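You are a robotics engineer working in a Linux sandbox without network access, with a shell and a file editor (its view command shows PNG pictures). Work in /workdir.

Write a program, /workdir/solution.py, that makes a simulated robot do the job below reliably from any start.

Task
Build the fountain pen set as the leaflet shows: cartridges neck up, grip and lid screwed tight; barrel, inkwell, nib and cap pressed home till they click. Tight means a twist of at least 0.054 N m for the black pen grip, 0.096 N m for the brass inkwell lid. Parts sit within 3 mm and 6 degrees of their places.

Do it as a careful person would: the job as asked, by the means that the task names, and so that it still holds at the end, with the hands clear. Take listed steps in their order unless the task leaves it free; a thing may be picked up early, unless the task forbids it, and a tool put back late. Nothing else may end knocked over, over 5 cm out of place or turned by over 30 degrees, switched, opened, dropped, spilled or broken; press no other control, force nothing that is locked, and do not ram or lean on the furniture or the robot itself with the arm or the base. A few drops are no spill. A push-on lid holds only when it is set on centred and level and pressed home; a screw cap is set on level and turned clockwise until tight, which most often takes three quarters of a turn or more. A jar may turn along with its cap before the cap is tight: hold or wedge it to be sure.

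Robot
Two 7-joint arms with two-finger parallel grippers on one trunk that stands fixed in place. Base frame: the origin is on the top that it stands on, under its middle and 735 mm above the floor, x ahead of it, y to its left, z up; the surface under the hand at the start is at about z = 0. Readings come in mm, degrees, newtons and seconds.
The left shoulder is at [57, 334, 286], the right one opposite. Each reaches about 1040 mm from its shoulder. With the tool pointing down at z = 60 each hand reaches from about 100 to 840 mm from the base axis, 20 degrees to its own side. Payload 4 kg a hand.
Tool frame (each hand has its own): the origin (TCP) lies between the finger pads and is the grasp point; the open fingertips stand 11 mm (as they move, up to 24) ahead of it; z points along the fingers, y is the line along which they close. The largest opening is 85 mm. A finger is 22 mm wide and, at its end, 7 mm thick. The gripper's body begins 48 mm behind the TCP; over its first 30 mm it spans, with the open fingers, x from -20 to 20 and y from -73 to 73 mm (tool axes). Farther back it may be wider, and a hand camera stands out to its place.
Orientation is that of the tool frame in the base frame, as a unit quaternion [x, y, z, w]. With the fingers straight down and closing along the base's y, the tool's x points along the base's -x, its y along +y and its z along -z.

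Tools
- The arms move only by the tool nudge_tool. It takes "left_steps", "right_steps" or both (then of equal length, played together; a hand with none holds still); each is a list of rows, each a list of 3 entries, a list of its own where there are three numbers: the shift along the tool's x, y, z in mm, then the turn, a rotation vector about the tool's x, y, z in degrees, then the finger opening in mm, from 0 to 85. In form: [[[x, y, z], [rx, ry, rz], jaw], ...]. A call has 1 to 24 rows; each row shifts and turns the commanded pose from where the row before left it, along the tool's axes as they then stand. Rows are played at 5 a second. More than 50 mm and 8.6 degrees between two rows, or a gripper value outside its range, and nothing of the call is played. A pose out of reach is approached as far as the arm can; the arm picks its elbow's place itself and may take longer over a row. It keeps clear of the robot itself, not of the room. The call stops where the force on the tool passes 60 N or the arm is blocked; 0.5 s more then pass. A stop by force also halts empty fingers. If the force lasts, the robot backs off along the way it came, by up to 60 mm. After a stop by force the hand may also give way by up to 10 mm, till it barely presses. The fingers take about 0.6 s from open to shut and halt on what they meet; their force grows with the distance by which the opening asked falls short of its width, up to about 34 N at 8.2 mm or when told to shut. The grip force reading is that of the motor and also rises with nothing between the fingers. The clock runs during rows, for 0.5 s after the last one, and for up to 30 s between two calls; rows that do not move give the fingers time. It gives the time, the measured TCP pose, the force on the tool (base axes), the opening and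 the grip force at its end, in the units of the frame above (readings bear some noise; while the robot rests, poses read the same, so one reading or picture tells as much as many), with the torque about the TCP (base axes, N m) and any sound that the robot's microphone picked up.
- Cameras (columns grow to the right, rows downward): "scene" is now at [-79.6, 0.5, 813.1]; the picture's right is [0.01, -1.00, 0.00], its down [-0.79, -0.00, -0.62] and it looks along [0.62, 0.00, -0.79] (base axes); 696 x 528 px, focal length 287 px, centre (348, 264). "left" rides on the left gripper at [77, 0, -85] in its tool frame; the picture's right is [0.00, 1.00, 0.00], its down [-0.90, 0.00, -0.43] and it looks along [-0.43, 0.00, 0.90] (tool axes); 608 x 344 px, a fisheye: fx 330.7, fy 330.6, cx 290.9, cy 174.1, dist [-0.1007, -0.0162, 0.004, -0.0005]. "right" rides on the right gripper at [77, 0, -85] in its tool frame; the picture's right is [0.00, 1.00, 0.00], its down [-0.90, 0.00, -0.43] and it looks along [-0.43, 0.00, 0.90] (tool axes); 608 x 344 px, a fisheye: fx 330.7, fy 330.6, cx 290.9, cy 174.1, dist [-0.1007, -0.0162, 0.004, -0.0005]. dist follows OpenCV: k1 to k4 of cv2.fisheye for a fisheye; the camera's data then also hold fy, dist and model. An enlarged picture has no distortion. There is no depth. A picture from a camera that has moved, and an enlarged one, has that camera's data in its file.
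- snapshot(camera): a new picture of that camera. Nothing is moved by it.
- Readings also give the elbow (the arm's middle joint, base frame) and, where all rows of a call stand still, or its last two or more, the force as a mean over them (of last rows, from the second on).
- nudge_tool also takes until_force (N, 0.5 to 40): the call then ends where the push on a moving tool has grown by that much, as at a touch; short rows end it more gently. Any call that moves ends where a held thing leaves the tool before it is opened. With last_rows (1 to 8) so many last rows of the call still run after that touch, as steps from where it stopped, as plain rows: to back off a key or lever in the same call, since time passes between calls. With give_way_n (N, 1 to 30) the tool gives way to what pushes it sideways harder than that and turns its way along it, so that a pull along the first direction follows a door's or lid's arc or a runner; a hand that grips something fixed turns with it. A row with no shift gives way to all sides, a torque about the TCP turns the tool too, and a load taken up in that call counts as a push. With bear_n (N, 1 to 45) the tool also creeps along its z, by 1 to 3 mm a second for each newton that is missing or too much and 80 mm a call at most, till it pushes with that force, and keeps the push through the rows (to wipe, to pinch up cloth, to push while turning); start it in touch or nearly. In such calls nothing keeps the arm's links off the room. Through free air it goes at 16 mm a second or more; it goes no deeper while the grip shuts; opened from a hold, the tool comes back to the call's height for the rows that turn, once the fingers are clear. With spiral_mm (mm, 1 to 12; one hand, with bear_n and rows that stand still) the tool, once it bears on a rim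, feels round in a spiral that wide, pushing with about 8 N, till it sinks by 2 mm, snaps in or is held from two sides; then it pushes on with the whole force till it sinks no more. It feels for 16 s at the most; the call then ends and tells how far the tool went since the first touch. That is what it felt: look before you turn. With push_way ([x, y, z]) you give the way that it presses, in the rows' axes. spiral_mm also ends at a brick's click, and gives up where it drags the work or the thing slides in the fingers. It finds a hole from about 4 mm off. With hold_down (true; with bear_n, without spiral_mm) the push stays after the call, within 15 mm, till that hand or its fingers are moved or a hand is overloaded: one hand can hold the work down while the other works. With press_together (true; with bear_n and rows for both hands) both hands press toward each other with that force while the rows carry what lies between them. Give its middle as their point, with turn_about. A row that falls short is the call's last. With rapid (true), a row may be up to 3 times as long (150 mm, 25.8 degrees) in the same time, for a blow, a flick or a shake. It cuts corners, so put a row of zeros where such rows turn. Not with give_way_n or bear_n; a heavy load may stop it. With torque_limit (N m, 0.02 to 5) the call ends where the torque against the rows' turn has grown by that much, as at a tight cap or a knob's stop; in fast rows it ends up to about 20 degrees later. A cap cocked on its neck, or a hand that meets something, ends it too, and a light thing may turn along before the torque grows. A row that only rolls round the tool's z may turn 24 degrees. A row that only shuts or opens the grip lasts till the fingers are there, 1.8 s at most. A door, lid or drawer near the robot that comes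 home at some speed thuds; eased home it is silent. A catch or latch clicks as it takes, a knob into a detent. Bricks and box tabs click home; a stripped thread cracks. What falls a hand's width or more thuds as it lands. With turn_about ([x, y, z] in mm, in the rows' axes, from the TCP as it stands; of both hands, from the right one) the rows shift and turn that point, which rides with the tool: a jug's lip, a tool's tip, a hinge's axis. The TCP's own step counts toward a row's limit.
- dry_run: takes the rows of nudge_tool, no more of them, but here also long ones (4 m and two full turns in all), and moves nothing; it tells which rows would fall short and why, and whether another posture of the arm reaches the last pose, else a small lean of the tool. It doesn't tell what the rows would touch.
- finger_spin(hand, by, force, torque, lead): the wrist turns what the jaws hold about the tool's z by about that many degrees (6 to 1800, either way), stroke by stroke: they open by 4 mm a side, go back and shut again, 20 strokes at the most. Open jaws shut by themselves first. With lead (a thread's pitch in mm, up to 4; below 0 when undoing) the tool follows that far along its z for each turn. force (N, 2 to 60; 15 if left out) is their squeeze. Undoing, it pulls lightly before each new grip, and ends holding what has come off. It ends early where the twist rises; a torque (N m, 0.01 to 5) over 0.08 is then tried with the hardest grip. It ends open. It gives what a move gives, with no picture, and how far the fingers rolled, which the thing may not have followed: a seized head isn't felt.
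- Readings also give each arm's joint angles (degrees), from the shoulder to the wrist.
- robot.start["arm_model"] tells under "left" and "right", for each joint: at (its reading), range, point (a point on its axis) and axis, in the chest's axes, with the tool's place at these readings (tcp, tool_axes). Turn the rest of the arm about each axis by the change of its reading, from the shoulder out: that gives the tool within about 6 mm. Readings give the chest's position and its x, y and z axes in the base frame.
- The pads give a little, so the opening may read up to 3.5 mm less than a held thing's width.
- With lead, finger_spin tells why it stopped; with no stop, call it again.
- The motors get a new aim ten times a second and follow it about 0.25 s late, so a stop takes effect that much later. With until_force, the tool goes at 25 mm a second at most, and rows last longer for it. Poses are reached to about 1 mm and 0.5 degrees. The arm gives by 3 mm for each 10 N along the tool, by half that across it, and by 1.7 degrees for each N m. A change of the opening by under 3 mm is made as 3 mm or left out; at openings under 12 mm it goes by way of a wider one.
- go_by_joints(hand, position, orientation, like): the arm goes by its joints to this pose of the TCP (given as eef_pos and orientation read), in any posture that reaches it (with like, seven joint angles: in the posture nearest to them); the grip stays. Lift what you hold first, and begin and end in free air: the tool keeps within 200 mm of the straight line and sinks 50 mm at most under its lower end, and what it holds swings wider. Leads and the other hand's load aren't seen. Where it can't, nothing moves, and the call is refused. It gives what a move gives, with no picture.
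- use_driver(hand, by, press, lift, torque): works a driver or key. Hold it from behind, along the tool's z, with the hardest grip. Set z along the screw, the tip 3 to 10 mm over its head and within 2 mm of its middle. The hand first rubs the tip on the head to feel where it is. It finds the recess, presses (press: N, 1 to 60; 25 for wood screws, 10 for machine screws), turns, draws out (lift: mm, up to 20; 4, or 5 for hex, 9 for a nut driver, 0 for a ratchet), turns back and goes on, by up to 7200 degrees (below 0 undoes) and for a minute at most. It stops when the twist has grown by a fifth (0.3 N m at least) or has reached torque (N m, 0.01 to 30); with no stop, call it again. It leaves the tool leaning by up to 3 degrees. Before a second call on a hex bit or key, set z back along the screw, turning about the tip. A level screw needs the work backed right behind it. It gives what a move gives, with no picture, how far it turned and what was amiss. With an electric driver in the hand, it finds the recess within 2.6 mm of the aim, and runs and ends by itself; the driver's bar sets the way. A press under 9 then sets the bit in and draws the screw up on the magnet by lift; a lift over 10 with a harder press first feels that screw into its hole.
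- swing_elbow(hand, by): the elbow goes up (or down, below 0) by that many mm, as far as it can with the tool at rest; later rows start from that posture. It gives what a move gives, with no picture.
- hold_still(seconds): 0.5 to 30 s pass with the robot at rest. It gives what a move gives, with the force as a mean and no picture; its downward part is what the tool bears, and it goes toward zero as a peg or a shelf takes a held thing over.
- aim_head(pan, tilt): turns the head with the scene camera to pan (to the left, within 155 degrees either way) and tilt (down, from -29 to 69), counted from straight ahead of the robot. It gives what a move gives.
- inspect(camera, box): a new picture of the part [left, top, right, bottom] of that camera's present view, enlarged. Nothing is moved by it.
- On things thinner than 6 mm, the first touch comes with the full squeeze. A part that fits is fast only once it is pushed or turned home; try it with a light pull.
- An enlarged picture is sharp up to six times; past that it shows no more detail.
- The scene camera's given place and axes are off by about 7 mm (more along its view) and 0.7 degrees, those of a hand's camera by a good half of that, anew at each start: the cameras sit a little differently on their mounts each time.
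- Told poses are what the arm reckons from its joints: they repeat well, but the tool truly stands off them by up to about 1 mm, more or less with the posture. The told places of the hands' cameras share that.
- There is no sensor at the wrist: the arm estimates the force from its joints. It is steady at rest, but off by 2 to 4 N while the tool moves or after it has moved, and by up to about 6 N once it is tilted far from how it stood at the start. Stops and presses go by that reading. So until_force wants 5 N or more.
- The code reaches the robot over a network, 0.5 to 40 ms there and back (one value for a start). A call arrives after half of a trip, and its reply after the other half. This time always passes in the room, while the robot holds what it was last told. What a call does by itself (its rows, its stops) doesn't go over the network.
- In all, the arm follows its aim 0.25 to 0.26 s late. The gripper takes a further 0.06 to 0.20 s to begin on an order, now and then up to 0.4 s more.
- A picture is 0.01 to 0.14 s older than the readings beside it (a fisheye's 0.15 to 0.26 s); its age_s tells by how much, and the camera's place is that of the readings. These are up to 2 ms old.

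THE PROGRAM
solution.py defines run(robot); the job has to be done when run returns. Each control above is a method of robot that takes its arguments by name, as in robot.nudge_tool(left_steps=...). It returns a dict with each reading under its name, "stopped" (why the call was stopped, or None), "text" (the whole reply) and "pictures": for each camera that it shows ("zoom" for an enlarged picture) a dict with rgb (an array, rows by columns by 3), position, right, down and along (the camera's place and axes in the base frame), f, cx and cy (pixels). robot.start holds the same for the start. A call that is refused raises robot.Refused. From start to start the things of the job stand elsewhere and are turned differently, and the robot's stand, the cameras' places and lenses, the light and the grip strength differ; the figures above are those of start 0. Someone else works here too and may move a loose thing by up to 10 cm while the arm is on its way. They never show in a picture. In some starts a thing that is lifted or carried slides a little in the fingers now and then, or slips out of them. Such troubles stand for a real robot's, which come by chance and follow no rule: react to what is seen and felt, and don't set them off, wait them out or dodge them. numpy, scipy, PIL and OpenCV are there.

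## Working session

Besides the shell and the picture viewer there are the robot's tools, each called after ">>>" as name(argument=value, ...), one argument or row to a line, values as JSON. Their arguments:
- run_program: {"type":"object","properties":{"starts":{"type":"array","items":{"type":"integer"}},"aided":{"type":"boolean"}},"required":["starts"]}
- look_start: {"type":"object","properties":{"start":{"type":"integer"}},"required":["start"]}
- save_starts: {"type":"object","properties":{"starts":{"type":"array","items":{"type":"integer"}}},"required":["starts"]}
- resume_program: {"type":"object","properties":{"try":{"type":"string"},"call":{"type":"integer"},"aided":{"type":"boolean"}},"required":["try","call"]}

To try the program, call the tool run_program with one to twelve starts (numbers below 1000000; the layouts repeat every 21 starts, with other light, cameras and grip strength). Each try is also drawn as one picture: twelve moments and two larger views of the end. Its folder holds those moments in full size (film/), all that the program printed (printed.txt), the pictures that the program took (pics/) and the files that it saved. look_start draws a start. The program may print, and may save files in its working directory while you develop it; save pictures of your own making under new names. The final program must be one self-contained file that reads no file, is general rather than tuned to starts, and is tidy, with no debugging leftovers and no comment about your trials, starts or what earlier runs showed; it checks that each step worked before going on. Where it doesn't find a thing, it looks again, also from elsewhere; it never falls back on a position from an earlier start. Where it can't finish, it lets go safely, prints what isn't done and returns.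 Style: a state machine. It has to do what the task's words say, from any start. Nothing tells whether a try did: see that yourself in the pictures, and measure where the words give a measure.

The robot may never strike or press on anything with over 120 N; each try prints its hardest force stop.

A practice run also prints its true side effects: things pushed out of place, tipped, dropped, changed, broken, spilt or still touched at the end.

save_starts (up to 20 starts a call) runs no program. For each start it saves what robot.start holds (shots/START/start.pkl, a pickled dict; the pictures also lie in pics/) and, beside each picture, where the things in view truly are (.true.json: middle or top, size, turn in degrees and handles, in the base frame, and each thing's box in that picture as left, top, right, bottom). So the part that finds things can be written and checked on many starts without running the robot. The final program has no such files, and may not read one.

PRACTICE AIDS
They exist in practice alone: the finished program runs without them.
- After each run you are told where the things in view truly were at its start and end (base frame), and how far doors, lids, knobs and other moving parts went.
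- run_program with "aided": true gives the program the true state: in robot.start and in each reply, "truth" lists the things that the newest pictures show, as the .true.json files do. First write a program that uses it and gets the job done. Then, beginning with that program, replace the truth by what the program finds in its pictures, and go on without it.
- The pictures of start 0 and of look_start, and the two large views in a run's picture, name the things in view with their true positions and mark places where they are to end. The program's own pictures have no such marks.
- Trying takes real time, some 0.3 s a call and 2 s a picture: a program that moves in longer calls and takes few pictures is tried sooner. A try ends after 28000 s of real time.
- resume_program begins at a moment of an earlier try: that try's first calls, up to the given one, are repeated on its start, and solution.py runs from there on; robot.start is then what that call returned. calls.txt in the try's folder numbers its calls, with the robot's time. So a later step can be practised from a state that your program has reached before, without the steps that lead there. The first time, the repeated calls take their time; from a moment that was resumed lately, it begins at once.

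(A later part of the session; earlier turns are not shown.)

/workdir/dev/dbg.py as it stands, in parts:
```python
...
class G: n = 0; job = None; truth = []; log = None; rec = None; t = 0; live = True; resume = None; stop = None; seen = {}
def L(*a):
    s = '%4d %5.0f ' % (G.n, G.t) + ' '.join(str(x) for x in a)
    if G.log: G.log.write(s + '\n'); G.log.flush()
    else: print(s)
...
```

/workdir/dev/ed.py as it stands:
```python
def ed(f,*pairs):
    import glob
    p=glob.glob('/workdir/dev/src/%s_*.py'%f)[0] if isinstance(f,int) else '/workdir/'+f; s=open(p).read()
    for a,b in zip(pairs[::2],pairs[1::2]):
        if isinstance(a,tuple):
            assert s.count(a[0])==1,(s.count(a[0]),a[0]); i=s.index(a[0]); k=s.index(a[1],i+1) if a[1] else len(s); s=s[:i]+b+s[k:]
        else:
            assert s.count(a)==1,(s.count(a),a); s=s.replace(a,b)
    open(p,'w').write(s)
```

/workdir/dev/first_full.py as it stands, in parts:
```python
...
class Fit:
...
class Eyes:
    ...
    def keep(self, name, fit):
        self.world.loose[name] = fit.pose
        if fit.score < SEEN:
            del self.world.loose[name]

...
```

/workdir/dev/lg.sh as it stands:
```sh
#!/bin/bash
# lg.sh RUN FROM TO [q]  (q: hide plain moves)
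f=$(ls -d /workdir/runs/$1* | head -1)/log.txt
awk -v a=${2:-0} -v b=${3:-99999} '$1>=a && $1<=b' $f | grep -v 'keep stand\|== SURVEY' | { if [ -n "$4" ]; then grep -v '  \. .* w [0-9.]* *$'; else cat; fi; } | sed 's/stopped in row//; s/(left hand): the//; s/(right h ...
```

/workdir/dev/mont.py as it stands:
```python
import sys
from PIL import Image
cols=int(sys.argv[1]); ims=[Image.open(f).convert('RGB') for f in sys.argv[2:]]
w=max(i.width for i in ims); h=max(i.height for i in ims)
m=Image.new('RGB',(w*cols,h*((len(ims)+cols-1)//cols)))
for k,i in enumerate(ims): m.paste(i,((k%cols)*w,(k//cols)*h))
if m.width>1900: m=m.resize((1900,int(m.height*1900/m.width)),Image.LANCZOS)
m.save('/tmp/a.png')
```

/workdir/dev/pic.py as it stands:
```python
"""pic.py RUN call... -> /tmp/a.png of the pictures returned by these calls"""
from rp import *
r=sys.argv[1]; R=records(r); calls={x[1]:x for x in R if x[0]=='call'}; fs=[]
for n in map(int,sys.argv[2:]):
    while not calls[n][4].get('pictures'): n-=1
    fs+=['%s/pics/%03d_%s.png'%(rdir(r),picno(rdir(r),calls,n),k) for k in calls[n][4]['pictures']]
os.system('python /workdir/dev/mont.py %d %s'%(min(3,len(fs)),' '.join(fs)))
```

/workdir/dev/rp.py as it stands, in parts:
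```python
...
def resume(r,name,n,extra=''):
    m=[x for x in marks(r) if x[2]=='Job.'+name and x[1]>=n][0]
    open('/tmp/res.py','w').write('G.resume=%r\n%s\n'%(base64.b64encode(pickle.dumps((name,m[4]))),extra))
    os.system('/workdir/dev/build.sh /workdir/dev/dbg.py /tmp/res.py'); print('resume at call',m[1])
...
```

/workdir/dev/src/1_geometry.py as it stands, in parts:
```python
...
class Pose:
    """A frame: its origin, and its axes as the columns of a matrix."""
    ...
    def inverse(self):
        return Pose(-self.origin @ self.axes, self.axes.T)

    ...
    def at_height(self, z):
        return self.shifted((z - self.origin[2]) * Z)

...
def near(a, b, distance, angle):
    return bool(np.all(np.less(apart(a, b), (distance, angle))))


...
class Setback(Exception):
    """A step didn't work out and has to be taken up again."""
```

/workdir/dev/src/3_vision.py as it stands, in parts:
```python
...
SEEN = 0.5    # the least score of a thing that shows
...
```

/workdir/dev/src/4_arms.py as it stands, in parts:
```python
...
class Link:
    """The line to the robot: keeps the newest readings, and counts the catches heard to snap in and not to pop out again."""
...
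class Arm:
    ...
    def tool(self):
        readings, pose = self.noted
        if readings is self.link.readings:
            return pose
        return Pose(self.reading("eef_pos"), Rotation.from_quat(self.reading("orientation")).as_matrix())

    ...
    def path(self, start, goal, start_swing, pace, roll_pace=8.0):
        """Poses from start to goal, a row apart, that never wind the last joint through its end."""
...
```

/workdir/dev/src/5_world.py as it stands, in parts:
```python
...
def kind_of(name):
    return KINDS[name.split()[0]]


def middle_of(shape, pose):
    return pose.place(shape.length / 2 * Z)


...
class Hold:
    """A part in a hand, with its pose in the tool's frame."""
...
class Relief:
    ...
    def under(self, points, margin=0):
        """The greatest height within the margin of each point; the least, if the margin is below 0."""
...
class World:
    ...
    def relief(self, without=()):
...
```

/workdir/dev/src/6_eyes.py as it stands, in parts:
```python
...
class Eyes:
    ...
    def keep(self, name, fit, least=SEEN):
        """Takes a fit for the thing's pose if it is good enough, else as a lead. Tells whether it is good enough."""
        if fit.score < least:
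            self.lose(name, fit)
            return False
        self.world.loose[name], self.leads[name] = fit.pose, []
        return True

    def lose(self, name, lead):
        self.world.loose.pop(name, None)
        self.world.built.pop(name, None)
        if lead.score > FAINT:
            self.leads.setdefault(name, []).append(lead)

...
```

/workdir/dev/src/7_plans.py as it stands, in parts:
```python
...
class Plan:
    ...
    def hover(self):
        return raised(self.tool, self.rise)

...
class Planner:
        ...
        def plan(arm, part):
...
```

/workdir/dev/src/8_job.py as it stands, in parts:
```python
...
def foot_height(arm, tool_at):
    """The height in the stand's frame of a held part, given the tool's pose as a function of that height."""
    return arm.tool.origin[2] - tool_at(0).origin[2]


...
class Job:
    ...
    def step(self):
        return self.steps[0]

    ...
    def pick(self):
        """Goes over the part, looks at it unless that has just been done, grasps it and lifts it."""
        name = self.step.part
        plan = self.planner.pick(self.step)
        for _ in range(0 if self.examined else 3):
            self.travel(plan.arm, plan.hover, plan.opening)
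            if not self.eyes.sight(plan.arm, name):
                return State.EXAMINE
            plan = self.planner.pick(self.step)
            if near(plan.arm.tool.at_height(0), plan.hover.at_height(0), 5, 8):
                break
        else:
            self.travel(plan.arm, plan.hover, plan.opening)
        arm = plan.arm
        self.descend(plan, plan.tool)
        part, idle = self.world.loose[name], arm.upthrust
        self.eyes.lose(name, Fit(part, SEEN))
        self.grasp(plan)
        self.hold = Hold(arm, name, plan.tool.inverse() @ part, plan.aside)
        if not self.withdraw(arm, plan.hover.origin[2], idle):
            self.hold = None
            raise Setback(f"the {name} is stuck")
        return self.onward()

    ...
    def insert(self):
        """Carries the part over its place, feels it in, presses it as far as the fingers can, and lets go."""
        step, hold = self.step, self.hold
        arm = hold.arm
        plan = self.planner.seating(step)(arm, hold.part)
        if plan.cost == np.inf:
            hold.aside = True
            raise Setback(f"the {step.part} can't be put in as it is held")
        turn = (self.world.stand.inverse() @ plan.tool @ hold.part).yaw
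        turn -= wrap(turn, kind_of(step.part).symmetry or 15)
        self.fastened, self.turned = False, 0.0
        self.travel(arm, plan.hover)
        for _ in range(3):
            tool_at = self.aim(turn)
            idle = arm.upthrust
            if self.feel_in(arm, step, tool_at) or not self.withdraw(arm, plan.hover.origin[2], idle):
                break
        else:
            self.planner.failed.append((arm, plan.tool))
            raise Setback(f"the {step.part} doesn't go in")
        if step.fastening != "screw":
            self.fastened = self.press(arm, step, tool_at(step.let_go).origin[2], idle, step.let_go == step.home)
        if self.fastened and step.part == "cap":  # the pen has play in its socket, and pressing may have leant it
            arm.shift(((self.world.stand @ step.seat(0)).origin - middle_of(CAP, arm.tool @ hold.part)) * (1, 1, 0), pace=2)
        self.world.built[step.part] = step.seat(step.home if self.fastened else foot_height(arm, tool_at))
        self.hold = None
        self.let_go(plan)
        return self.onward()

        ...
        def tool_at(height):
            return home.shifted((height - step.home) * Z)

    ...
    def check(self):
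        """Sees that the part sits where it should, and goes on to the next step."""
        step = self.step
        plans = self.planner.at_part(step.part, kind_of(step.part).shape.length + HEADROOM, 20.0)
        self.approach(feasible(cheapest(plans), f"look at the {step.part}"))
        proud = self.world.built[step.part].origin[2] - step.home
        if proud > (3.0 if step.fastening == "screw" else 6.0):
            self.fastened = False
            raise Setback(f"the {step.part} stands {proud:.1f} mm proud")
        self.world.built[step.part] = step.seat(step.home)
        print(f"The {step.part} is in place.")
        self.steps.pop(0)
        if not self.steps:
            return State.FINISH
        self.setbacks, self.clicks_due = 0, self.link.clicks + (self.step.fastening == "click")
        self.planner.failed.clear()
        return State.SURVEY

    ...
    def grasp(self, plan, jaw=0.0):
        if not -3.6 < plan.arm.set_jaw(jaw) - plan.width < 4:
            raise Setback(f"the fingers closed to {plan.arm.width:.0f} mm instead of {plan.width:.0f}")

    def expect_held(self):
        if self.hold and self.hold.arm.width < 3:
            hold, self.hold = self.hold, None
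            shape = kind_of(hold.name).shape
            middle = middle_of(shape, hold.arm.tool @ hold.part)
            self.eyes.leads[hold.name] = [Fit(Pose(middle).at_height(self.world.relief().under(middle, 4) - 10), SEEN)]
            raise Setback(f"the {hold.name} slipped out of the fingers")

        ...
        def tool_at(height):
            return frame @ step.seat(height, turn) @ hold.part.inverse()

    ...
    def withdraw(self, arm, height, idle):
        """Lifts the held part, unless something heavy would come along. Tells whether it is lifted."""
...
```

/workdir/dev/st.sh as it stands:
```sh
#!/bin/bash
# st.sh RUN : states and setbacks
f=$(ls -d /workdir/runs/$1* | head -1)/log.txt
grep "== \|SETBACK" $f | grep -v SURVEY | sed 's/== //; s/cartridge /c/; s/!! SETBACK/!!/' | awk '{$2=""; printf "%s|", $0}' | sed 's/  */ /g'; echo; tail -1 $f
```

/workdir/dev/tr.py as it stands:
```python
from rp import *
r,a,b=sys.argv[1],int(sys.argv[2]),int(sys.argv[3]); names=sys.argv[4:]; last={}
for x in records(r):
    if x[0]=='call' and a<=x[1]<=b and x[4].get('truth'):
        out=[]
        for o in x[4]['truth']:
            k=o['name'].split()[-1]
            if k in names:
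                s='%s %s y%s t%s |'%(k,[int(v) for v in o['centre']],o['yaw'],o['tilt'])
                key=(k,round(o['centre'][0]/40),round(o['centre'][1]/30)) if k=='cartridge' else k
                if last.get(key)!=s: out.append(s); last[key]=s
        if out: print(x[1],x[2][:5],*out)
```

```bash
cd /workdir/dev; python - <<'E'
from ed import ed
ed(6,'''        self.world.loose[name], self.leads[name] = fit.pose, []
''','''        self.world.loose[name] = fit.pose
''')
ed(8,('''        part, idle = self.world.loose[name], arm.upthrust''','''            raise Setback(f"the {name} is stuck")'''),
'''        idle = arm.upthrust
        self.grasp(plan)
        part = self.world.loose.pop(name)
        self.hold = Hold(arm, name, plan.tool.inverse() @ part, plan.aside)
        self.eyes.leads.clear()
        if not self.withdraw(arm, plan.hover.origin[2], idle):
            self.hold, self.world.loose[name] = None, part
''',
('''            shape = kind_of(hold.name).shape
            middle = middle_of(shape, hold.arm''','''            raise Setback(f"the {hold.name} slipped'''),
'''            middle = middle_of(kind_of(hold.name).shape, hold.arm.tool @ hold.part)
            self.eyes.lose(hold.name, Fit(Pose(middle).at_height(self.world.relief().under(middle, 4) - 14), SEEN))
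''',
'''        self.setbacks, self.clicks_due = 0, self.link.clicks + (self.step.fastening == "click")
        self.planner.failed.clear()
''','''        self.fastened, self.setbacks, self.clicks_due = False, 0, self.link.clicks + (self.step.fastening == "click")
        self.planner.failed.clear()
        self.eyes.leads.clear()
''')
E
cat > inj.py <<'E'

# ---- dev only: drops parts on purpose, to try the recovery
class I: due = {}; rng = np.random.default_rng(int(time.time())); span = {'grip': 70, 'cap': 70}; chance = 1.0
_logged = Link.call
def _inj(s, control, **a):
    h = G.job and G.job.hold
    key = h and h.arm.name + '_steps'
    if control != 'nudge_tool' or not h or key not in a or 'bear_n' in a or 'until_force' in a or h.arm.width < 3 or a[key][0][2] > 0 or not any(np.abs(np.r_[r[0], r[1]]).max() > 3 for r in a[key]):
        return _logged(s, control, **a)
    if h.name not in I.due: I.due[h.name] = int(I.rng.integers(3, I.span.get(h.name, 24))) if I.rng.random() < I.chance else 9999
    rows = a[key]; k = I.due[h.name]; I.due[h.name] -= len(rows)
    if not 0 <= k < len(rows): return _logged(s, control, **a)
    L('INJECT drop', h.name)
    w = h.arm.width + 7
    _logged(s, control, **{key: rows[:min(k, 20)] + [[r[0], r[1], w] for r in rows[min(k, 20):][:2]] + [[[0, 0, 0], [0, 0, 0], w]] * 2})
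    r = _logged(s, control, **{key: [[[0, 0, 0], [0, 0, 0], 0.0]] * 4})
    return dict(r, stopped='injected')
Link.call = _inj
E
cat build.sh; python - <<'E'
import sys; sys.path.insert(0,'/workdir/dev')
from rp import *
resume('038_start11','insert',281,"G.stop=lambda s,n: n=='survey' and s.steps[0].part!='lid'")
E
```

```text
#!/bin/bash
cat /workdir/dev/src/[0-9]_*.py "$@" > /workdir/solution.py
resume at call 281
```

>>> resume_program(
  try="038_start11",
  call=281,
  aided=true,
)

```text
start 11: the program ran to its end; ended at 626 s after 72 calls; force stops 0; side effects: none; picture: runs/039_start11/film.png
truly, at the start (base frame, mm): green marble stand middle [310.0, 187.0, 33.0], turned -165.0 degrees; ink cartridge middle [285.0, -257.0, 46.0], turned -90.0 degrees; ink cartridge middle [285.0, -302.0, 46.0], turned -90.0 degrees; ink cartridge middle [285.0, -347.0, 46.0], turned -90.0 degrees; six-sided pen barrel middle [425.0, -30.0, 44.0], turned -90.0 degrees; black pen grip middle [338.0, -215.0, 16.0], turned -132.0 degrees; gold pen nib middle [425.0, 80.0, 30.0], turned -90.0 degrees; peach pen cap middle [496.0, 151.0, 17.0], turned -160.0 degrees; blue inkwell middle [415.0, -169.0, 29.0], turned 128.0 degrees; brass inkwell lid middle [487.0, -326.0, 16.0], turned -28.0 degrees; pen set leaflet middle [622.0, -100.0, 133.0], turned -90.0 degrees; cream craft board middle [355.0, -100.0, 12.0], turned -90.0 degrees
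truly, at the end (base frame, mm): green marble stand middle [311.0, 188.0, 33.0], turned -166.0 degrees; ink cartridge middle [311.0, 188.0, 77.0], turned -91.0 degrees; ink cartridge middle [285.0, -302.0, 46.0], turned -90.0 degrees; ink cartridge middle [285.0, -347.0, 46.0], turned -90.0 degrees; six-sided pen barrel middle [311.0, 188.0, 66.0], turned -46.0 degrees; black pen grip middle [311.0, 188.0, 112.0], turned 156.0 degrees; gold pen nib middle [311.0, 188.0, 136.0], turned -165.0 degrees; peach pen cap middle [310.0, 187.0, 133.0], turned -165.0 degrees; blue inkwell middle [367.0, 202.0, 42.0], turned 104.0 degrees; brass inkwell lid middle [367.0, 202.0, 61.0], turned -29.0 degrees; orange t-shirt middle [261.0, 487.0, 38.0], its own corners (two of the hem, then the upper outer ends) [[187.0, 487.0, 1.0], [260.0, 501.0, 1.0], [314.0, 394.0, 1.0], [211.0, 572.0, 1.0]], the middle of its top edge [340.0, 478.0, 7.0], 19% lying open; cream craft board middle [355.0, -100.0, 12.0], turned -90.0 degrees; pen set leaflet middle [622.0, -100.0, 133.0], turned -90.0 degrees
The lid is in place.
dev stop
```

```bash
cd /workdir/dev; ./lg.sh 039 281 291; ./lg.sh 039 318 400 | grep -v "w 4[0-9]"; ./st.sh 039; python tr.py 039 282 291 lid stand; python - <<'E'
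import sys; sys.path.insert(0,'/workdir/dev')
from rp import *
resume('038_start11','screw',288,"G.stop=lambda s,n: n=='survey' and s.steps[0].part!='lid'")
E
```

```text
 281 0 == INSERT lid
 282 515 r 17 [367.3 201. 104. ] F [-0.5 0. 0. ] w 32.5 
 284 516 in_hand lid 0.67 moved [-0.2 -0.1 -0.1] [ 0.1 -0.2 -0. ] err [ 0.2 -0.2 -0.7] tilt 0/1 yaw -0.0/-28.0 
 284 516 host off stand [ 0. -0. 0.] [ 0.4 -0.1 -0.3]
 285 518 r 2 [366.7 201.9 92.5] F [-0.3 -0.1 -0.8] w 32.5 
 286 519 r 5 {'uf': 7.0} [366.4 202.3 84.6] F [-1.7 -1. 1.1] w 32.5 
 287 527 r 3 {'bear_n': 10, 'spiral_mm': 3} [364.9 200.1 85.6] F [ 0.5 -0.1 0.3] w 32.5 3 (right hand): it sank and bears again, or is held fro ['heard: pop']
 287 527 feel_in True foot 49.8
 288 529 r 3 [364.9 200. 85.4] F [ 0.9 -0.7 -0.5] w 40.5 
 289 530 r 2 [364.6 199.6 111.9] F [ 0.5 -1.6 -0.8] w 40.5 
 289 530 == SCREW lid
 289 530 plan strokes 90.0 right at [367.7 202.1 80.9] swing -0 lean 0 cost 16.0 open 42
 290 532 r 10 [367.8 202.6 111.2] F [0. 0. 0.] w 40.5 
 318 575 r 3 [367.2 201.3 81.5] F [ 0.1 -0.5 0.4] w 31.5 
 319 577 r 6 [366.2 201.7 81.2] F [-1.2 1.8 -1. ] w 31.5 
 322 581 r 3 [367.3 201.3 81.2] F [-0.3 -0.9 0.5] w 31.5 
 323 586 r 23 [367.3 201.8 80.5] F [-0.9 0.4 4.8] w 31.5 
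 326 591 r 3 [367.3 200.3 79.7] F [-2.3 -1.4 0.8] w 31.9 
 327 593 r 8 [366.8 201.6 79.1] F [-2.8 1. 1.3] w 31.5 
 330 597 r 3 [367.4 201.4 80.6] F [-1.2 0.2 0.4] w 31.5 
 331 598 r 24 {'torque_limit': 0.22} [367.2 201.3 80.6] F [-1.4 0.7 0.5] w 31.5 3 torque grew by the amount asked; th 
 334 602 == RESEAT lid
 335 604 r 7 [370.7 202.4 110.7] F [-1. -0.4 -0.1] w 52.1 
 337 605 host off stand [ 0.2 -0.1 0.1] [-0.1 0.2 -1.4]
 337 605 seated lid 0.71 proud 2.7 err [ 0.8 -0.3 1.3] tilt 0/0 yaw -167.1/-30.0
 338 608 r 11 {'uf': 12.0} [370.4 203. 59.3] F [-0.6 -0.2 1.6] w 52.1 
 342 615 feel_in True foot 13.4
 348 620 press True goal 59.3 idle -1.6
 349 622 r 3 [370.2 203.1 58.1] F [-0.9 1.1 0.1] w 52.4 
 350 624 r 4 [370.6 202.7 102.1] F [ 0.6 -0.8 -0.4] w 52.4 
 350 624 == CHECK lid
 351 625 r 3 [367.6 201.5 109.1] F [ 1.2 -1.5 0.3] w 30.4 
 353 626 host off stand [ 1. -0.1 -0. ] [-0.1 1.8 -0.8]
 353 626 seated lid 0.75 proud -0.7 err [ 0.2 -0.3 -1.2] tilt 2/0 yaw -166.4/-29.0
 353 626 END cpu 5
281 INSERT lid|289 SCREW lid|334 RESEAT lid|350 CHECK lid|
 353   626 END cpu 5
282 nudge stand [311, 187, 33] y-165.0 t0 | lid [368, 201, 84] y-28.0 t1 |
285 nudge lid [367, 201, 73] y-29.0 t1 |
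286 nudge lid [367, 202, 65] y-28.0 t0 |
287 nudge lid [366, 200, 67] y-28.0 t3 |
288 nudge lid [367, 202, 66] y-27.0 t0 |
resume at call 288
```

>>> resume_program(
  try="038_start11",
  call=288,
  aided=true,
)

```text
start 11: the program ran to its end; ended at 753 s after 120 calls; force stops 0; side effects: none; picture: runs/040_start11/film.png
truly, at the start (base frame, mm): green marble stand middle [310.0, 187.0, 33.0], turned -165.0 degrees; ink cartridge middle [285.0, -257.0, 46.0], turned -90.0 degrees; ink cartridge middle [285.0, -302.0, 46.0], turned -90.0 degrees; ink cartridge middle [285.0, -347.0, 46.0], turned -90.0 degrees; six-sided pen barrel middle [425.0, -30.0, 44.0], turned -90.0 degrees; black pen grip middle [338.0, -215.0, 16.0], turned -132.0 degrees; gold pen nib middle [425.0, 80.0, 30.0], turned -90.0 degrees; peach pen cap middle [496.0, 151.0, 17.0], turned -160.0 degrees; blue inkwell middle [415.0, -169.0, 29.0], turned 128.0 degrees; brass inkwell lid middle [487.0, -326.0, 16.0], turned -28.0 degrees; pen set leaflet middle [622.0, -100.0, 133.0], turned -90.0 degrees; cream craft board middle [355.0, -100.0, 12.0], turned -90.0 degrees
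truly, at the end (base frame, mm): green marble stand middle [311.0, 187.0, 33.0], turned -166.0 degrees; ink cartridge middle [285.0, -302.0, 46.0], turned -90.0 degrees; ink cartridge middle [285.0, -347.0, 46.0], turned -90.0 degrees; six-sided pen barrel middle [311.0, 188.0, 66.0], turned -46.0 degrees; black pen grip middle [311.0, 188.0, 112.0], turned 156.0 degrees; peach pen cap middle [310.0, 187.0, 133.0], turned -165.0 degrees; blue inkwell middle [367.0, 202.0, 42.0], turned 104.0 degrees; brass inkwell lid middle [367.0, 202.0, 61.0], turned -63.0 degrees; orange t-shirt middle [261.0, 487.0, 38.0], its own corners (two of the hem, then the upper outer ends) [[187.0, 487.0, 1.0], [260.0, 501.0, 1.0], [314.0, 394.0, 1.0], [211.0, 572.0, 1.0]], the middle of its top edge [340.0, 478.0, 7.0], 19% lying open; cream craft board middle [355.0, -100.0, 12.0], turned -90.0 degrees; pen set leaflet middle [622.0, -100.0, 133.0], turned -90.0 degrees
SCREW: the lid isn't on the stand
SET_DOWN: the lid slipped out of the fingers
The lid is in place.
dev stop
```

```bash
cd /workdir/dev; ./st.sh 040; ./lg.sh 040 291 345 q | head -60; python tr.py 040 289 345 lid
```

```text
288 SCREW lid|291 !! the lid isn't on the stand|291 RECOVER lid|302 EXAMINE lid|310 PICK lid|317 SET_DOWN lid|318 !! the lid slipped out of the fingers|318 RECOVER lid|325 PICK lid|334 INSERT lid|345 SCREW lid|391 RESEAT lid|405 CHECK lid|
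 408   753 END cpu 30
 291 525 host off stand [0. 0.1 0.1] [ 0.3 -0.1 0.1]
 291 525 seated lid 0.48 None
 291 525 !! SETBACK the lid isn't on the stand
 291 525 == RECOVER lid
 302 540 keep lid 0.30 [312.1 399.6 15.9] err [-53.9 193.5 -50.1] tilt 90/20 yaw -127.8/-6.0
 302 540 == EXAMINE lid
 310 556 fit_freely lid [368.3 201.9 66.3] 0.80 err [ 0.6 -0.3 -0.1] tilt 20/20 yaw -170.0/-6.0 cpu 17
 310 556 keep lid 0.80 [364.8 201.2 59.8] err [ 0.6 -0.3 -0.1] tilt 20/20 yaw -170.0/-6.0
 310 556 == PICK lid
 310 556 plan pick left at [360.8 198.4 89. ] swing 27 lean 7 cost 8.4 open 48 ASIDE
 317 593 == SET_DOWN lid
 318 596 l 10 [ 334. -101.2 91.8] F [0.8 0.7 0.4] w 0.0 10 held thing left the tool; the comma 
 318 596 !! SETBACK the lid slipped out of the fingers
 318 596 == RECOVER lid
 325 608 keep lid 0.78 [ 337.4 -111.1 9.1] err [ 1.4 -1.1 -0.4] tilt 0/0 yaw 0.0/-53.0
 325 608 == PICK lid
 325 608 plan pick left at [ 337.4 -111.1 36. ] swing 58 lean 0 cost 0.9 open 48
 330 618 keep lid 0.82 [ 336.5 -111.1 9.1] err [ 0.5 -1.1 -0.4] tilt 0/0 yaw 0.0/-53.0
 330 618 plan pick left at [ 336.5 -111.1 36. ] swing 58 lean 0 cost 0.6 open 48
 334 625 == INSERT lid
 337 629 in_hand lid 0.69 moved [ 0.6 0.1 -2. ] [-0.2 2.2 -0. ] err [ 1.4 -0.6 2.4] tilt 2/0 yaw -0.4/-53.0 
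 337 629 host off stand [0.1 0.1 0. ] [-0.1 -0.7 0. ]
 340 632 in_hand lid 0.63 moved [-0. 0. 0.1] [-0.4 -0.7 0. ] err [ 1.9 -0.4 2.5] tilt 1/2 yaw -0.4/-53.0 
 340 632 host off stand [ 0.6 -0. -0. ] [-0.3 0.1 -0.4]
 342 635 l 5 {'uf': 7.0} [367.9 201.8 85. ] F [ 1.6 -0.1 -0.3] w 31.5 5 TOUCH ['heard: pop']
 343 652 feel_in True foot 51.1
 345 655 == SCREW lid
 345 655 plan strokes 90.0 left at [367.3 201.2 80.9] swing 83 lean 0 cost 14.9 open 42
289 nudge lid [362, 201, 66] y-6.0 t20 |
316 nudge lid [363, 201, 76] y-6.0 t20 |
317 nudge lid [362, 200, 105] y-6.0 t20 |
318 nudge lid [336, -110, 16] y-53.0 t0 |
333 nudge lid [336, -110, 26] y-53.0 t0 |
334 nudge lid [336, -110, 55] y-53.0 t0 |
335 nudge lid [366, 203, 83] y-53.0 t0 |
336 hold_ lid [366, 202, 83] y-53.0 t0 |
338 nudge lid [365, 203, 83] y-53.0 t2 |
339 hold_ lid [365, 202, 83] y-53.0 t2 |
341 nudge lid [366, 202, 70] y-54.0 t1 |
342 nudge lid [367, 202, 65] y-61.0 t0 |
343 nudge lid [367, 203, 66] y-62.0 t1 |
344 nudge lid [367, 202, 66] y-62.0 t0 |
```

```bash
cd /workdir/dev; python - <<'E'
from ed import ed
ed(8,'''        if foot_height(arm, tool_at) > step.entered or step.clear - step.let_go < 5:  # or too shallow to tell
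''','''        cocked = step.part == "lid" and not near(arm.tool.at_height(0), tool_at(0).at_height(0), 1.3, 3)
        if cocked or foot_height(arm, tool_at) > step.entered:
''')
E
./build.sh dbg.py inj.py
```

```text
(no output)
```

>>> run_program(
  starts=[12,13,14],
  aided=true,
)

```text
start 12: the program ran to its end; ended at 2608 s after 1212 calls; force stops 0; side effects: none; picture: runs/041_start12/film.png
truly, at the start (base frame, mm): green marble stand middle [243.0, 209.0, 33.0], turned -96.0 degrees; ink cartridge middle [227.0, -197.0, 46.0], turned -90.0 degrees; ink cartridge middle [226.0, -242.0, 46.0], turned -90.0 degrees; ink cartridge middle [226.0, -287.0, 46.0], turned -90.0 degrees; six-sided pen barrel middle [368.0, 29.0, 44.0], turned -90.0 degrees; black pen grip middle [436.0, -195.0, 16.0], turned -37.0 degrees; gold pen nib middle [369.0, 139.0, 30.0], turned -90.0 degrees; peach pen cap middle [333.0, 202.0, 17.0], turned 109.0 degrees; blue inkwell middle [303.0, -172.0, 29.0], turned -65.0 degrees; brass inkwell lid middle [237.0, -350.0, 16.0], turned 117.0 degrees; pen set leaflet middle [566.0, -47.0, 133.0], turned -90.0 degrees; cream craft board middle [298.0, -41.0, 12.0], turned -90.0 degrees
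truly, at the end (base frame, mm): green marble stand middle [243.0, 209.0, 33.0], turned -96.0 degrees; ink cartridge middle [243.0, 209.0, 78.0], turned -84.0 degrees; ink cartridge middle [226.0, -242.0, 46.0], turned -90.0 degrees; ink cartridge middle [226.0, -287.0, 46.0], turned -90.0 degrees; six-sided pen barrel middle [243.0, 209.0, 66.0], turned -38.0 degrees; black pen grip middle [243.0, 209.0, 112.0], turned 161.0 degrees; gold pen nib middle [243.0, 209.0, 136.0], turned -97.0 degrees; peach pen cap middle [243.0, 208.0, 133.0], turned -95.0 degrees; blue inkwell middle [249.0, 266.0, 42.0], turned -6.0 degrees; brass inkwell lid middle [248.0, 264.0, 69.0], turned -130.0 degrees; orange t-shirt middle [211.0, 537.0, 38.0], its own corners (two of the hem, then the upper outer ends) [[138.0, 537.0, 1.0], [210.0, 551.0, 1.0], [264.0, 444.0, 1.0], [162.0, 622.0, 1.0]], the middle of its top edge [290.0, 528.0, 7.0], 19% lying open
The barrel is in place.
INSERT: the cartridge 1 slipped out of the fingers
The cartridge 1 is in place.
The grip is in place.
The nib is in place.
PICK: the cap slipped out of the fingers
The cap is in place.
PICK: the inkwell slipped out of the fingers
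The inkwell is in place.
INSERT: the lid slipped out of the fingers
PICK: the lid slipped out of the fingers
CHECK: the lid stands 4.7 mm proud
CHECK: the lid stands 8.6 mm proud
CHECK: the lid stands 10.5 mm proud
CHECK: the lid stands 8.2 mm proud
CHECK: the lid stands 12.5 mm proud
CHECK: the lid stands 9.3 mm proud
CHECK: the lid stands 8.3 mm proud
CHECK: the lid stands 6.4 mm proud
CHECK: the lid stands 8.0 mm proud
Not done: lid, cartridge 2, cartridge 3

start 13: the program ran to its end; ended at 1068 s after 551 calls; force stops 0; side effects: none; picture: runs/041_start13/film.png
truly, at the start (base frame, mm): green marble stand middle [243.0, 7.0, 33.0], turned -116.0 degrees; ink cartridge middle [220.0, -182.0, 46.0], turned -91.0 degrees; ink cartridge middle [219.0, -227.0, 46.0], turned -91.0 degrees; ink cartridge middle [218.0, -272.0, 46.0], turned -91.0 degrees; six-sided pen barrel middle [364.0, 42.0, 44.0], turned -91.0 degrees; black pen grip middle [377.0, -176.0, 16.0], turned 1.0 degrees; gold pen nib middle [367.0, 152.0, 30.0], turned -91.0 degrees; peach pen cap middle [393.0, 286.0, 17.0], turned 5.0 degrees; blue inkwell middle [285.0, -205.0, 29.0], turned 19.0 degrees; brass inkwell lid middle [392.0, -344.0, 16.0], turned -7.0 degrees; pen set leaflet middle [569.0, -4.0, 133.0], turned -91.0 degrees; cream craft board middle [293.0, -27.0, 12.0], turned -91.0 degrees
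truly, at the end (base frame, mm): green marble stand middle [244.0, 7.0, 33.0], turned -117.0 degrees; ink cartridge middle [244.0, 7.0, 77.0], turned -3.0 degrees; ink cartridge middle [234.0, -52.0, 68.0], turned 170.0 degrees; ink cartridge middle [202.0, -37.0, 68.0], turned -87.0 degrees; six-sided pen barrel middle [244.0, 7.0, 66.0], turned -118.0 degrees; black pen grip middle [244.0, 7.0, 112.0], turned -142.0 degrees; gold pen nib middle [244.0, 7.0, 136.0], turned -116.0 degrees; peach pen cap middle [243.0, 6.0, 133.0], turned -118.0 degrees; blue inkwell middle [270.0, 59.0, 42.0], turned 63.0 degrees; brass inkwell lid middle [270.0, 59.0, 61.0], turned 115.0 degrees; orange t-shirt middle [211.0, 537.0, 38.0], its own corners (two of the hem, then the upper outer ends) [[138.0, 537.0, 1.0], [210.0, 551.0, 1.0], [264.0, 444.0, 1.0], [162.0, 622.0, 1.0]], the middle of its top edge [290.0, 528.0, 7.0], 19% lying open
INSERT: the barrel slipped out of the fingers
The barrel is in place.
PICK: the cartridge 1 slipped out of the fingers
The cartridge 1 is in place.
The grip is in place.
The nib is in place.
INSERT: the cap slipped out of the fingers
The cap is in place.
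INSERT: the inkwell slipped out of the fingers
The inkwell is in place.
INSERT: the lid slipped out of the fingers
The lid is in place.
INSERT: the cartridge 2 slipped out of the fingers
The cartridge 2 is in place.
The cartridge 3 is in place.
The pen set is built.

start 14: the program ran to its end; ended at 1303 s after 682 calls; force stops 0; side effects: none; picture: runs/041_start14/film.png
truly, at the start (base frame, mm): green marble stand middle [421.0, 252.0, 33.0], turned 124.0 degrees; ink cartridge middle [282.0, -233.0, 46.0], turned -90.0 degrees; ink cartridge middle [282.0, -278.0, 46.0], turned -90.0 degrees; ink cartridge middle [282.0, -323.0, 46.0], turned -90.0 degrees; six-sided pen barrel middle [422.0, -6.0, 44.0], turned -90.0 degrees; black pen grip middle [343.0, 105.0, 16.0], turned -20.0 degrees; gold pen nib middle [422.0, 104.0, 30.0], turned -90.0 degrees; peach pen cap middle [296.0, 227.0, 17.0], turned 3.0 degrees; blue inkwell middle [338.0, -178.0, 29.0], turned -11.0 degrees; brass inkwell lid middle [298.0, -366.0, 16.0], turned -1.0 degrees; pen set leaflet middle [628.0, -89.0, 133.0], turned -90.0 degrees; cream craft board middle [352.0, -76.0, 12.0], turned -90.0 degrees
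truly, at the end (base frame, mm): green marble stand middle [420.0, 246.0, 33.0], turned 122.0 degrees; ink cartridge middle [420.0, 246.0, 78.0], turned -28.0 degrees; ink cartridge middle [374.0, 286.0, 68.0], turned -74.0 degrees; ink cartridge middle [403.0, 305.0, 68.0], turned -117.0 degrees; six-sided pen barrel middle [420.0, 246.0, 66.0], turned -118.0 degrees; black pen grip middle [420.0, 246.0, 112.0], turned -98.0 degrees; peach pen cap middle [419.0, 247.0, 133.0], turned 122.0 degrees; blue inkwell middle [450.0, 197.0, 42.0], turned -58.0 degrees; brass inkwell lid middle [450.0, 197.0, 61.0], turned 108.0 degrees; orange t-shirt middle [261.0, 537.0, 38.0], its own corners (two of the hem, then the upper outer ends) [[187.0, 537.0, 1.0], [260.0, 551.0, 1.0], [314.0, 444.0, 1.0], [211.0, 622.0, 1.0]], the middle of its top edge [340.0, 528.0, 7.0], 19% lying open
INSERT: the barrel slipped out of the fingers
The barrel is in place.
PICK: the cartridge 1 slipped out of the fingers
The cartridge 1 is in place.
The grip is in place.
INSERT: the nib slipped out of the fingers
The nib is in place.
INSERT: the cap slipped out of the fingers
The cap is in place.
The inkwell is in place.
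INSERT: the lid slipped out of the fingers
The lid is in place.
INSERT: the cartridge 2 slipped out of the fingers
The cartridge 2 is in place.
INSERT: the cartridge 3 slipped out of the fingers
The cartridge 3 is in place.
The pen set is built.
```

```bash
cd /workdir/dev; for s in 12 13 14; do ./st.sh 041_start$s | sed 's/slipped out of the fingers/SLIP/g; s/[0-9]* RECOVER [a-z0-9]*|//g' | cut -c1-1500; done
```

```text
0 ORIENT barrel|23 PICK barrel|30 INSERT barrel|48 CHECK barrel|55 PICK c1|63 INSERT c1|65 !! the c1 SLIP|71 PICK c1|78 INSERT c1|95 PUSH c1|118 CHECK c1|126 PICK grip|134 HAND_OVER grip|147 INSERT grip|154 SCREW grip|191 SQUARE grip|196 CHECK grip|204 PICK nib|212 INSERT nib|222 CHECK nib|229 PICK cap|245 SET_DOWN cap|254 PICK cap|262 !! the cap SLIP|268 PICK cap|275 HAND_OVER cap|289 INSERT cap|302 CHECK cap|308 PICK inkwell|316 !! the inkwell SLIP|321 PICK inkwell|329 INSERT inkwell|342 CHECK inkwell|350 PICK lid|357 INSERT lid|359 !! the lid SLIP|365 PICK lid|372 !! the lid SLIP|377 PICK lid|385 INSERT lid|408 SCREW lid|557 CHECK lid|560 !! the lid stands 4.7 mm proud|567 SCREW lid|705 CHECK lid|708 !! the lid stands 8.6 mm proud|715 SCREW lid|786 CHECK lid|789 !! the lid stands 10.5 mm proud|797 SCREW lid|832 CHECK lid|835 !! the lid stands 8.2 mm proud|842 SCREW lid|852 CHECK lid|855 !! the lid stands 12.5 mm proud|862 SCREW lid|1013 CHECK lid|1016 !! the lid stands 9.3 mm proud|1024 SCREW lid|1042 CHECK lid|1045 !! the lid stands 8.3 mm proud|1052 SCREW lid|1075 CHECK lid|1078 !! the lid stands 6.4 mm proud|1086 SCREW lid|1205 CHECK lid|1208 !! the lid stands 8.0 mm proud|1208 FINISH lid|
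1212  2608 END cpu 90
0 ORIENT barrel|22 PICK barrel|30 INSERT barrel|32 !! the barrel SLIP|38 PICK barrel|42 EXAMINE barrel|50 PICK barrel|55 INSERT barrel|70 CHECK barrel|78 PICK c1|87 !! the c1 SLIP|96 PICK c1|101 EXAMINE c1|107 PICK c1|112 INSERT c1|128 PUSH c1|149 CHECK c1|157 PICK grip|164 HAND_OVER grip|177 INSERT grip|184 SCREW grip|221 SQUARE grip|226 CHECK grip|233 PICK nib|241 INSERT nib|248 CHECK nib|255 PICK cap|263 HAND_OVER cap|280 INSERT cap|282 !! the cap SLIP|288 PICK cap|295 HAND_OVER cap|311 INSERT cap|325 CHECK cap|333 PICK inkwell|340 INSERT inkwell|342 !! the inkwell SLIP|349 PICK inkwell|353 EXAMINE inkwell|359 PUSH inkwell|371 CHECK inkwell|378 PICK lid|385 INSERT lid|387 !! the lid SLIP|393 PICK lid|401 INSERT lid|408 SCREW lid|454 CHECK lid|463 PICK c2|471 INSERT c2|473 !! the c2 SLIP|479 PICK c2|494 HAND_OVER c2|507 INSERT c2|519 CHECK c2|528 PICK c3|536 INSERT c3|547 CHECK c3|550 FINISH|
 551  1068 END cpu 165
0 ORIENT barrel|22 PICK barrel|30 INSERT barrel|32 !! the barrel SLIP|40 PICK barrel|48 EXAMINE barrel|54 PICK barrel|63 INSERT barrel|82 CHECK barrel|90 PICK c1|100 !! the c1 SLIP|110 PICK c1|114 EXAMINE c1|122 PICK c1|130 INSERT c1|149 PUSH c1|167 CHECK c1|174 PICK grip|182 HAND_OVER grip|194 INSERT grip|201 SCREW grip|238 SQUARE grip|243 CHECK grip|250 PICK nib|258 INSERT nib|260 !! the nib SLIP|268 EXAMINE nib|275 PICK nib|280 SET_DOWN nib|292 SWEEP nib|310 PICK nib|318 HAND_OVER nib|331 INSERT nib|345 CHECK nib|353 PICK cap|361 HAND_OVER cap|378 INSERT cap|380 !! the cap SLIP|388 PICK cap|397 HAND_OVER cap|412 INSERT cap|429 CHECK cap|435 PICK inkwell|444 INSERT inkwell|466 CHECK inkwell|472 PICK lid|479 INSERT lid|481 !! the lid SLIP|486 PICK lid|494 INSERT lid|502 SCREW lid|547 RESEAT lid|561 CHECK lid|569 PICK c2|578 INSERT c2|580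 !! the c2 SLIP|586 PICK c2|596 HAND_OVER c2|608 INSERT c2|619 CHECK c2|626 PICK c3|635 INSERT c3|637 !! the c3 SLIP|644 PICK c3|652 HAND_OVER c3|665 INSERT c3|678 CHECK c3|681 FINISH|
 682  1303 END cpu 171
```

```bash
cd /workdir/dev; python tr.py 041_start12 357 412 lid | tail -22; ./lg.sh 041_start12 365 411 q | grep -v "plan pick\|host off" | cut -c1-140;  python tr.py 041_start14 0 700 stand | awk '{print $1,$4,$5,$7,$8}' | tr '\n' ';' | cut -c1-900; python pic.py 041_start12 381 388 411
```

```text
357 nudge lid [237, -351, 56] y117.0 t0 |
358 nudge lid [270, -218, 22] y-77.0 t144 |
359 nudge lid [276, -227, 16] y-32.0 t180 |
371 nudge lid [276, -227, 25] y-32.0 t180 |
372 nudge lid [277, -227, 16] y-29.0 t180 |
383 nudge lid [277, -228, 16] y-30.0 t179 |
384 nudge lid [278, -227, 26] y-30.0 t179 |
385 nudge lid [277, -227, 55] y-30.0 t179 |
386 nudge lid [246, 268, 110] y99.0 t179 |
387 nudge lid [245, 267, 79] y99.0 t179 |
390 nudge lid [249, 267, 85] y99.0 t179 |
393 nudge lid [249, 267, 72] y98.0 t179 |
394 nudge lid [248, 267, 69] y99.0 t179 |
395 nudge lid [253, 267, 69] y98.0 t180 |
396 nudge lid [254, 264, 73] y99.0 t180 |
397 nudge lid [253, 267, 79] y98.0 t180 |
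398 nudge lid [253, 267, 81] y98.0 t180 |
401 nudge lid [249, 266, 85] y99.0 t179 |
402 hold_ lid [249, 267, 86] y99.0 t179 |
404 nudge lid [249, 267, 73] y99.0 t179 |
405 nudge lid [248, 267, 69] y99.0 t179 |
406 nudge lid [252, 267, 69] y98.0 t180 |
 365 656 keep lid 0.79 [ 277.7 -227.2 9.1] err [ 1.7 -0.2 -0.4] tilt 0/180 yaw 0.0/-32.0
 365 656 == PICK lid
 368 663 keep lid 0.84 [ 274.6 -227.3 9.1] err [-1.4 -0.3 -0.4] tilt 0/180 yaw 0.0/-32.0
 372 670 r 6 [ 279. -226.7 71.5] F [ 3. -1.6 -0.6] w 0.0 5 held thing left the tool; the comma 
 372 670 !! SETBACK the lid slipped out of the fingers
 372 670 == RECOVER lid
 377 678 keep lid 0.78 [ 278.5 -227.8 9.1] err [ 1.5 -0.8 -0.4] tilt 0/180 yaw 0.0/-29.0
 377 678 == PICK lid
 381 686 keep lid 0.84 [ 275.5 -227.5 9.1] err [-1.5 -0.5 -0.4] tilt 0/180 yaw 0.0/-29.0
 385 693 == INSERT lid
 389 700 in_hand lid 0.75 moved [1.2 0.1 4.5] [0. 0.7 0. ] err [ 0.3 -1.3 -0.7] tilt 0/179 yaw 129.3/99.0 
 392 703 in_hand lid 0.72 moved [0. 0.1 0. ] [-0.1 -0.2 -0. ] err [ 0.1 -1.5 -0.7] tilt 0/179 yaw 128.8/99.0 
 394 707 r 5 {'uf': 7.0} [247.3 268.4 94.6] F [ 2.5 -2. -0.8] w 31.6 5 TOUCH 
 395 724 feel_in False foot 52.4
 400 727 in_hand lid 0.67 moved [0.1 0.1 0. ] [-0. 0.5 -0. ] err [-0.6 -1.2 -1.2] tilt 1/180 yaw 127.6/98.0 
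 403 730 in_hand lid 0.67 moved [0. 0.1 0. ] [-0.1 0.1 -0. ] err [-0.2 -1.6 -1.2] tilt 0/179 yaw 128.6/99.0 
 405 734 r 5 {'uf': 7.0} [246.5 268.4 94.1] F [ 2.1 -1.9 0.5] w 31.6 5 TOUCH 
 406 751 feel_in True foot 51.6
 408 754 == SCREW lid
 408 754 plan strokes 90.0 right at [248.3 266. 80.9] swing 56 lean 0 cost 14.4 open 42
 411 756 seated lid 0.57 proud 10.7 err [-3.2 -1.2 2.2] tilt 1/180 yaw -96.6/98.0
0 [421, 252, y124.0 t0;143 [422, 252, y124.0 t0;451 [420, 250, y123.0 t0;460 [420, 249, y123.0 t0;500 [420, 247, y122.0 t0;614 [419, 246, y122.0 t0;671 [420, 246, y122.0 t0;
```

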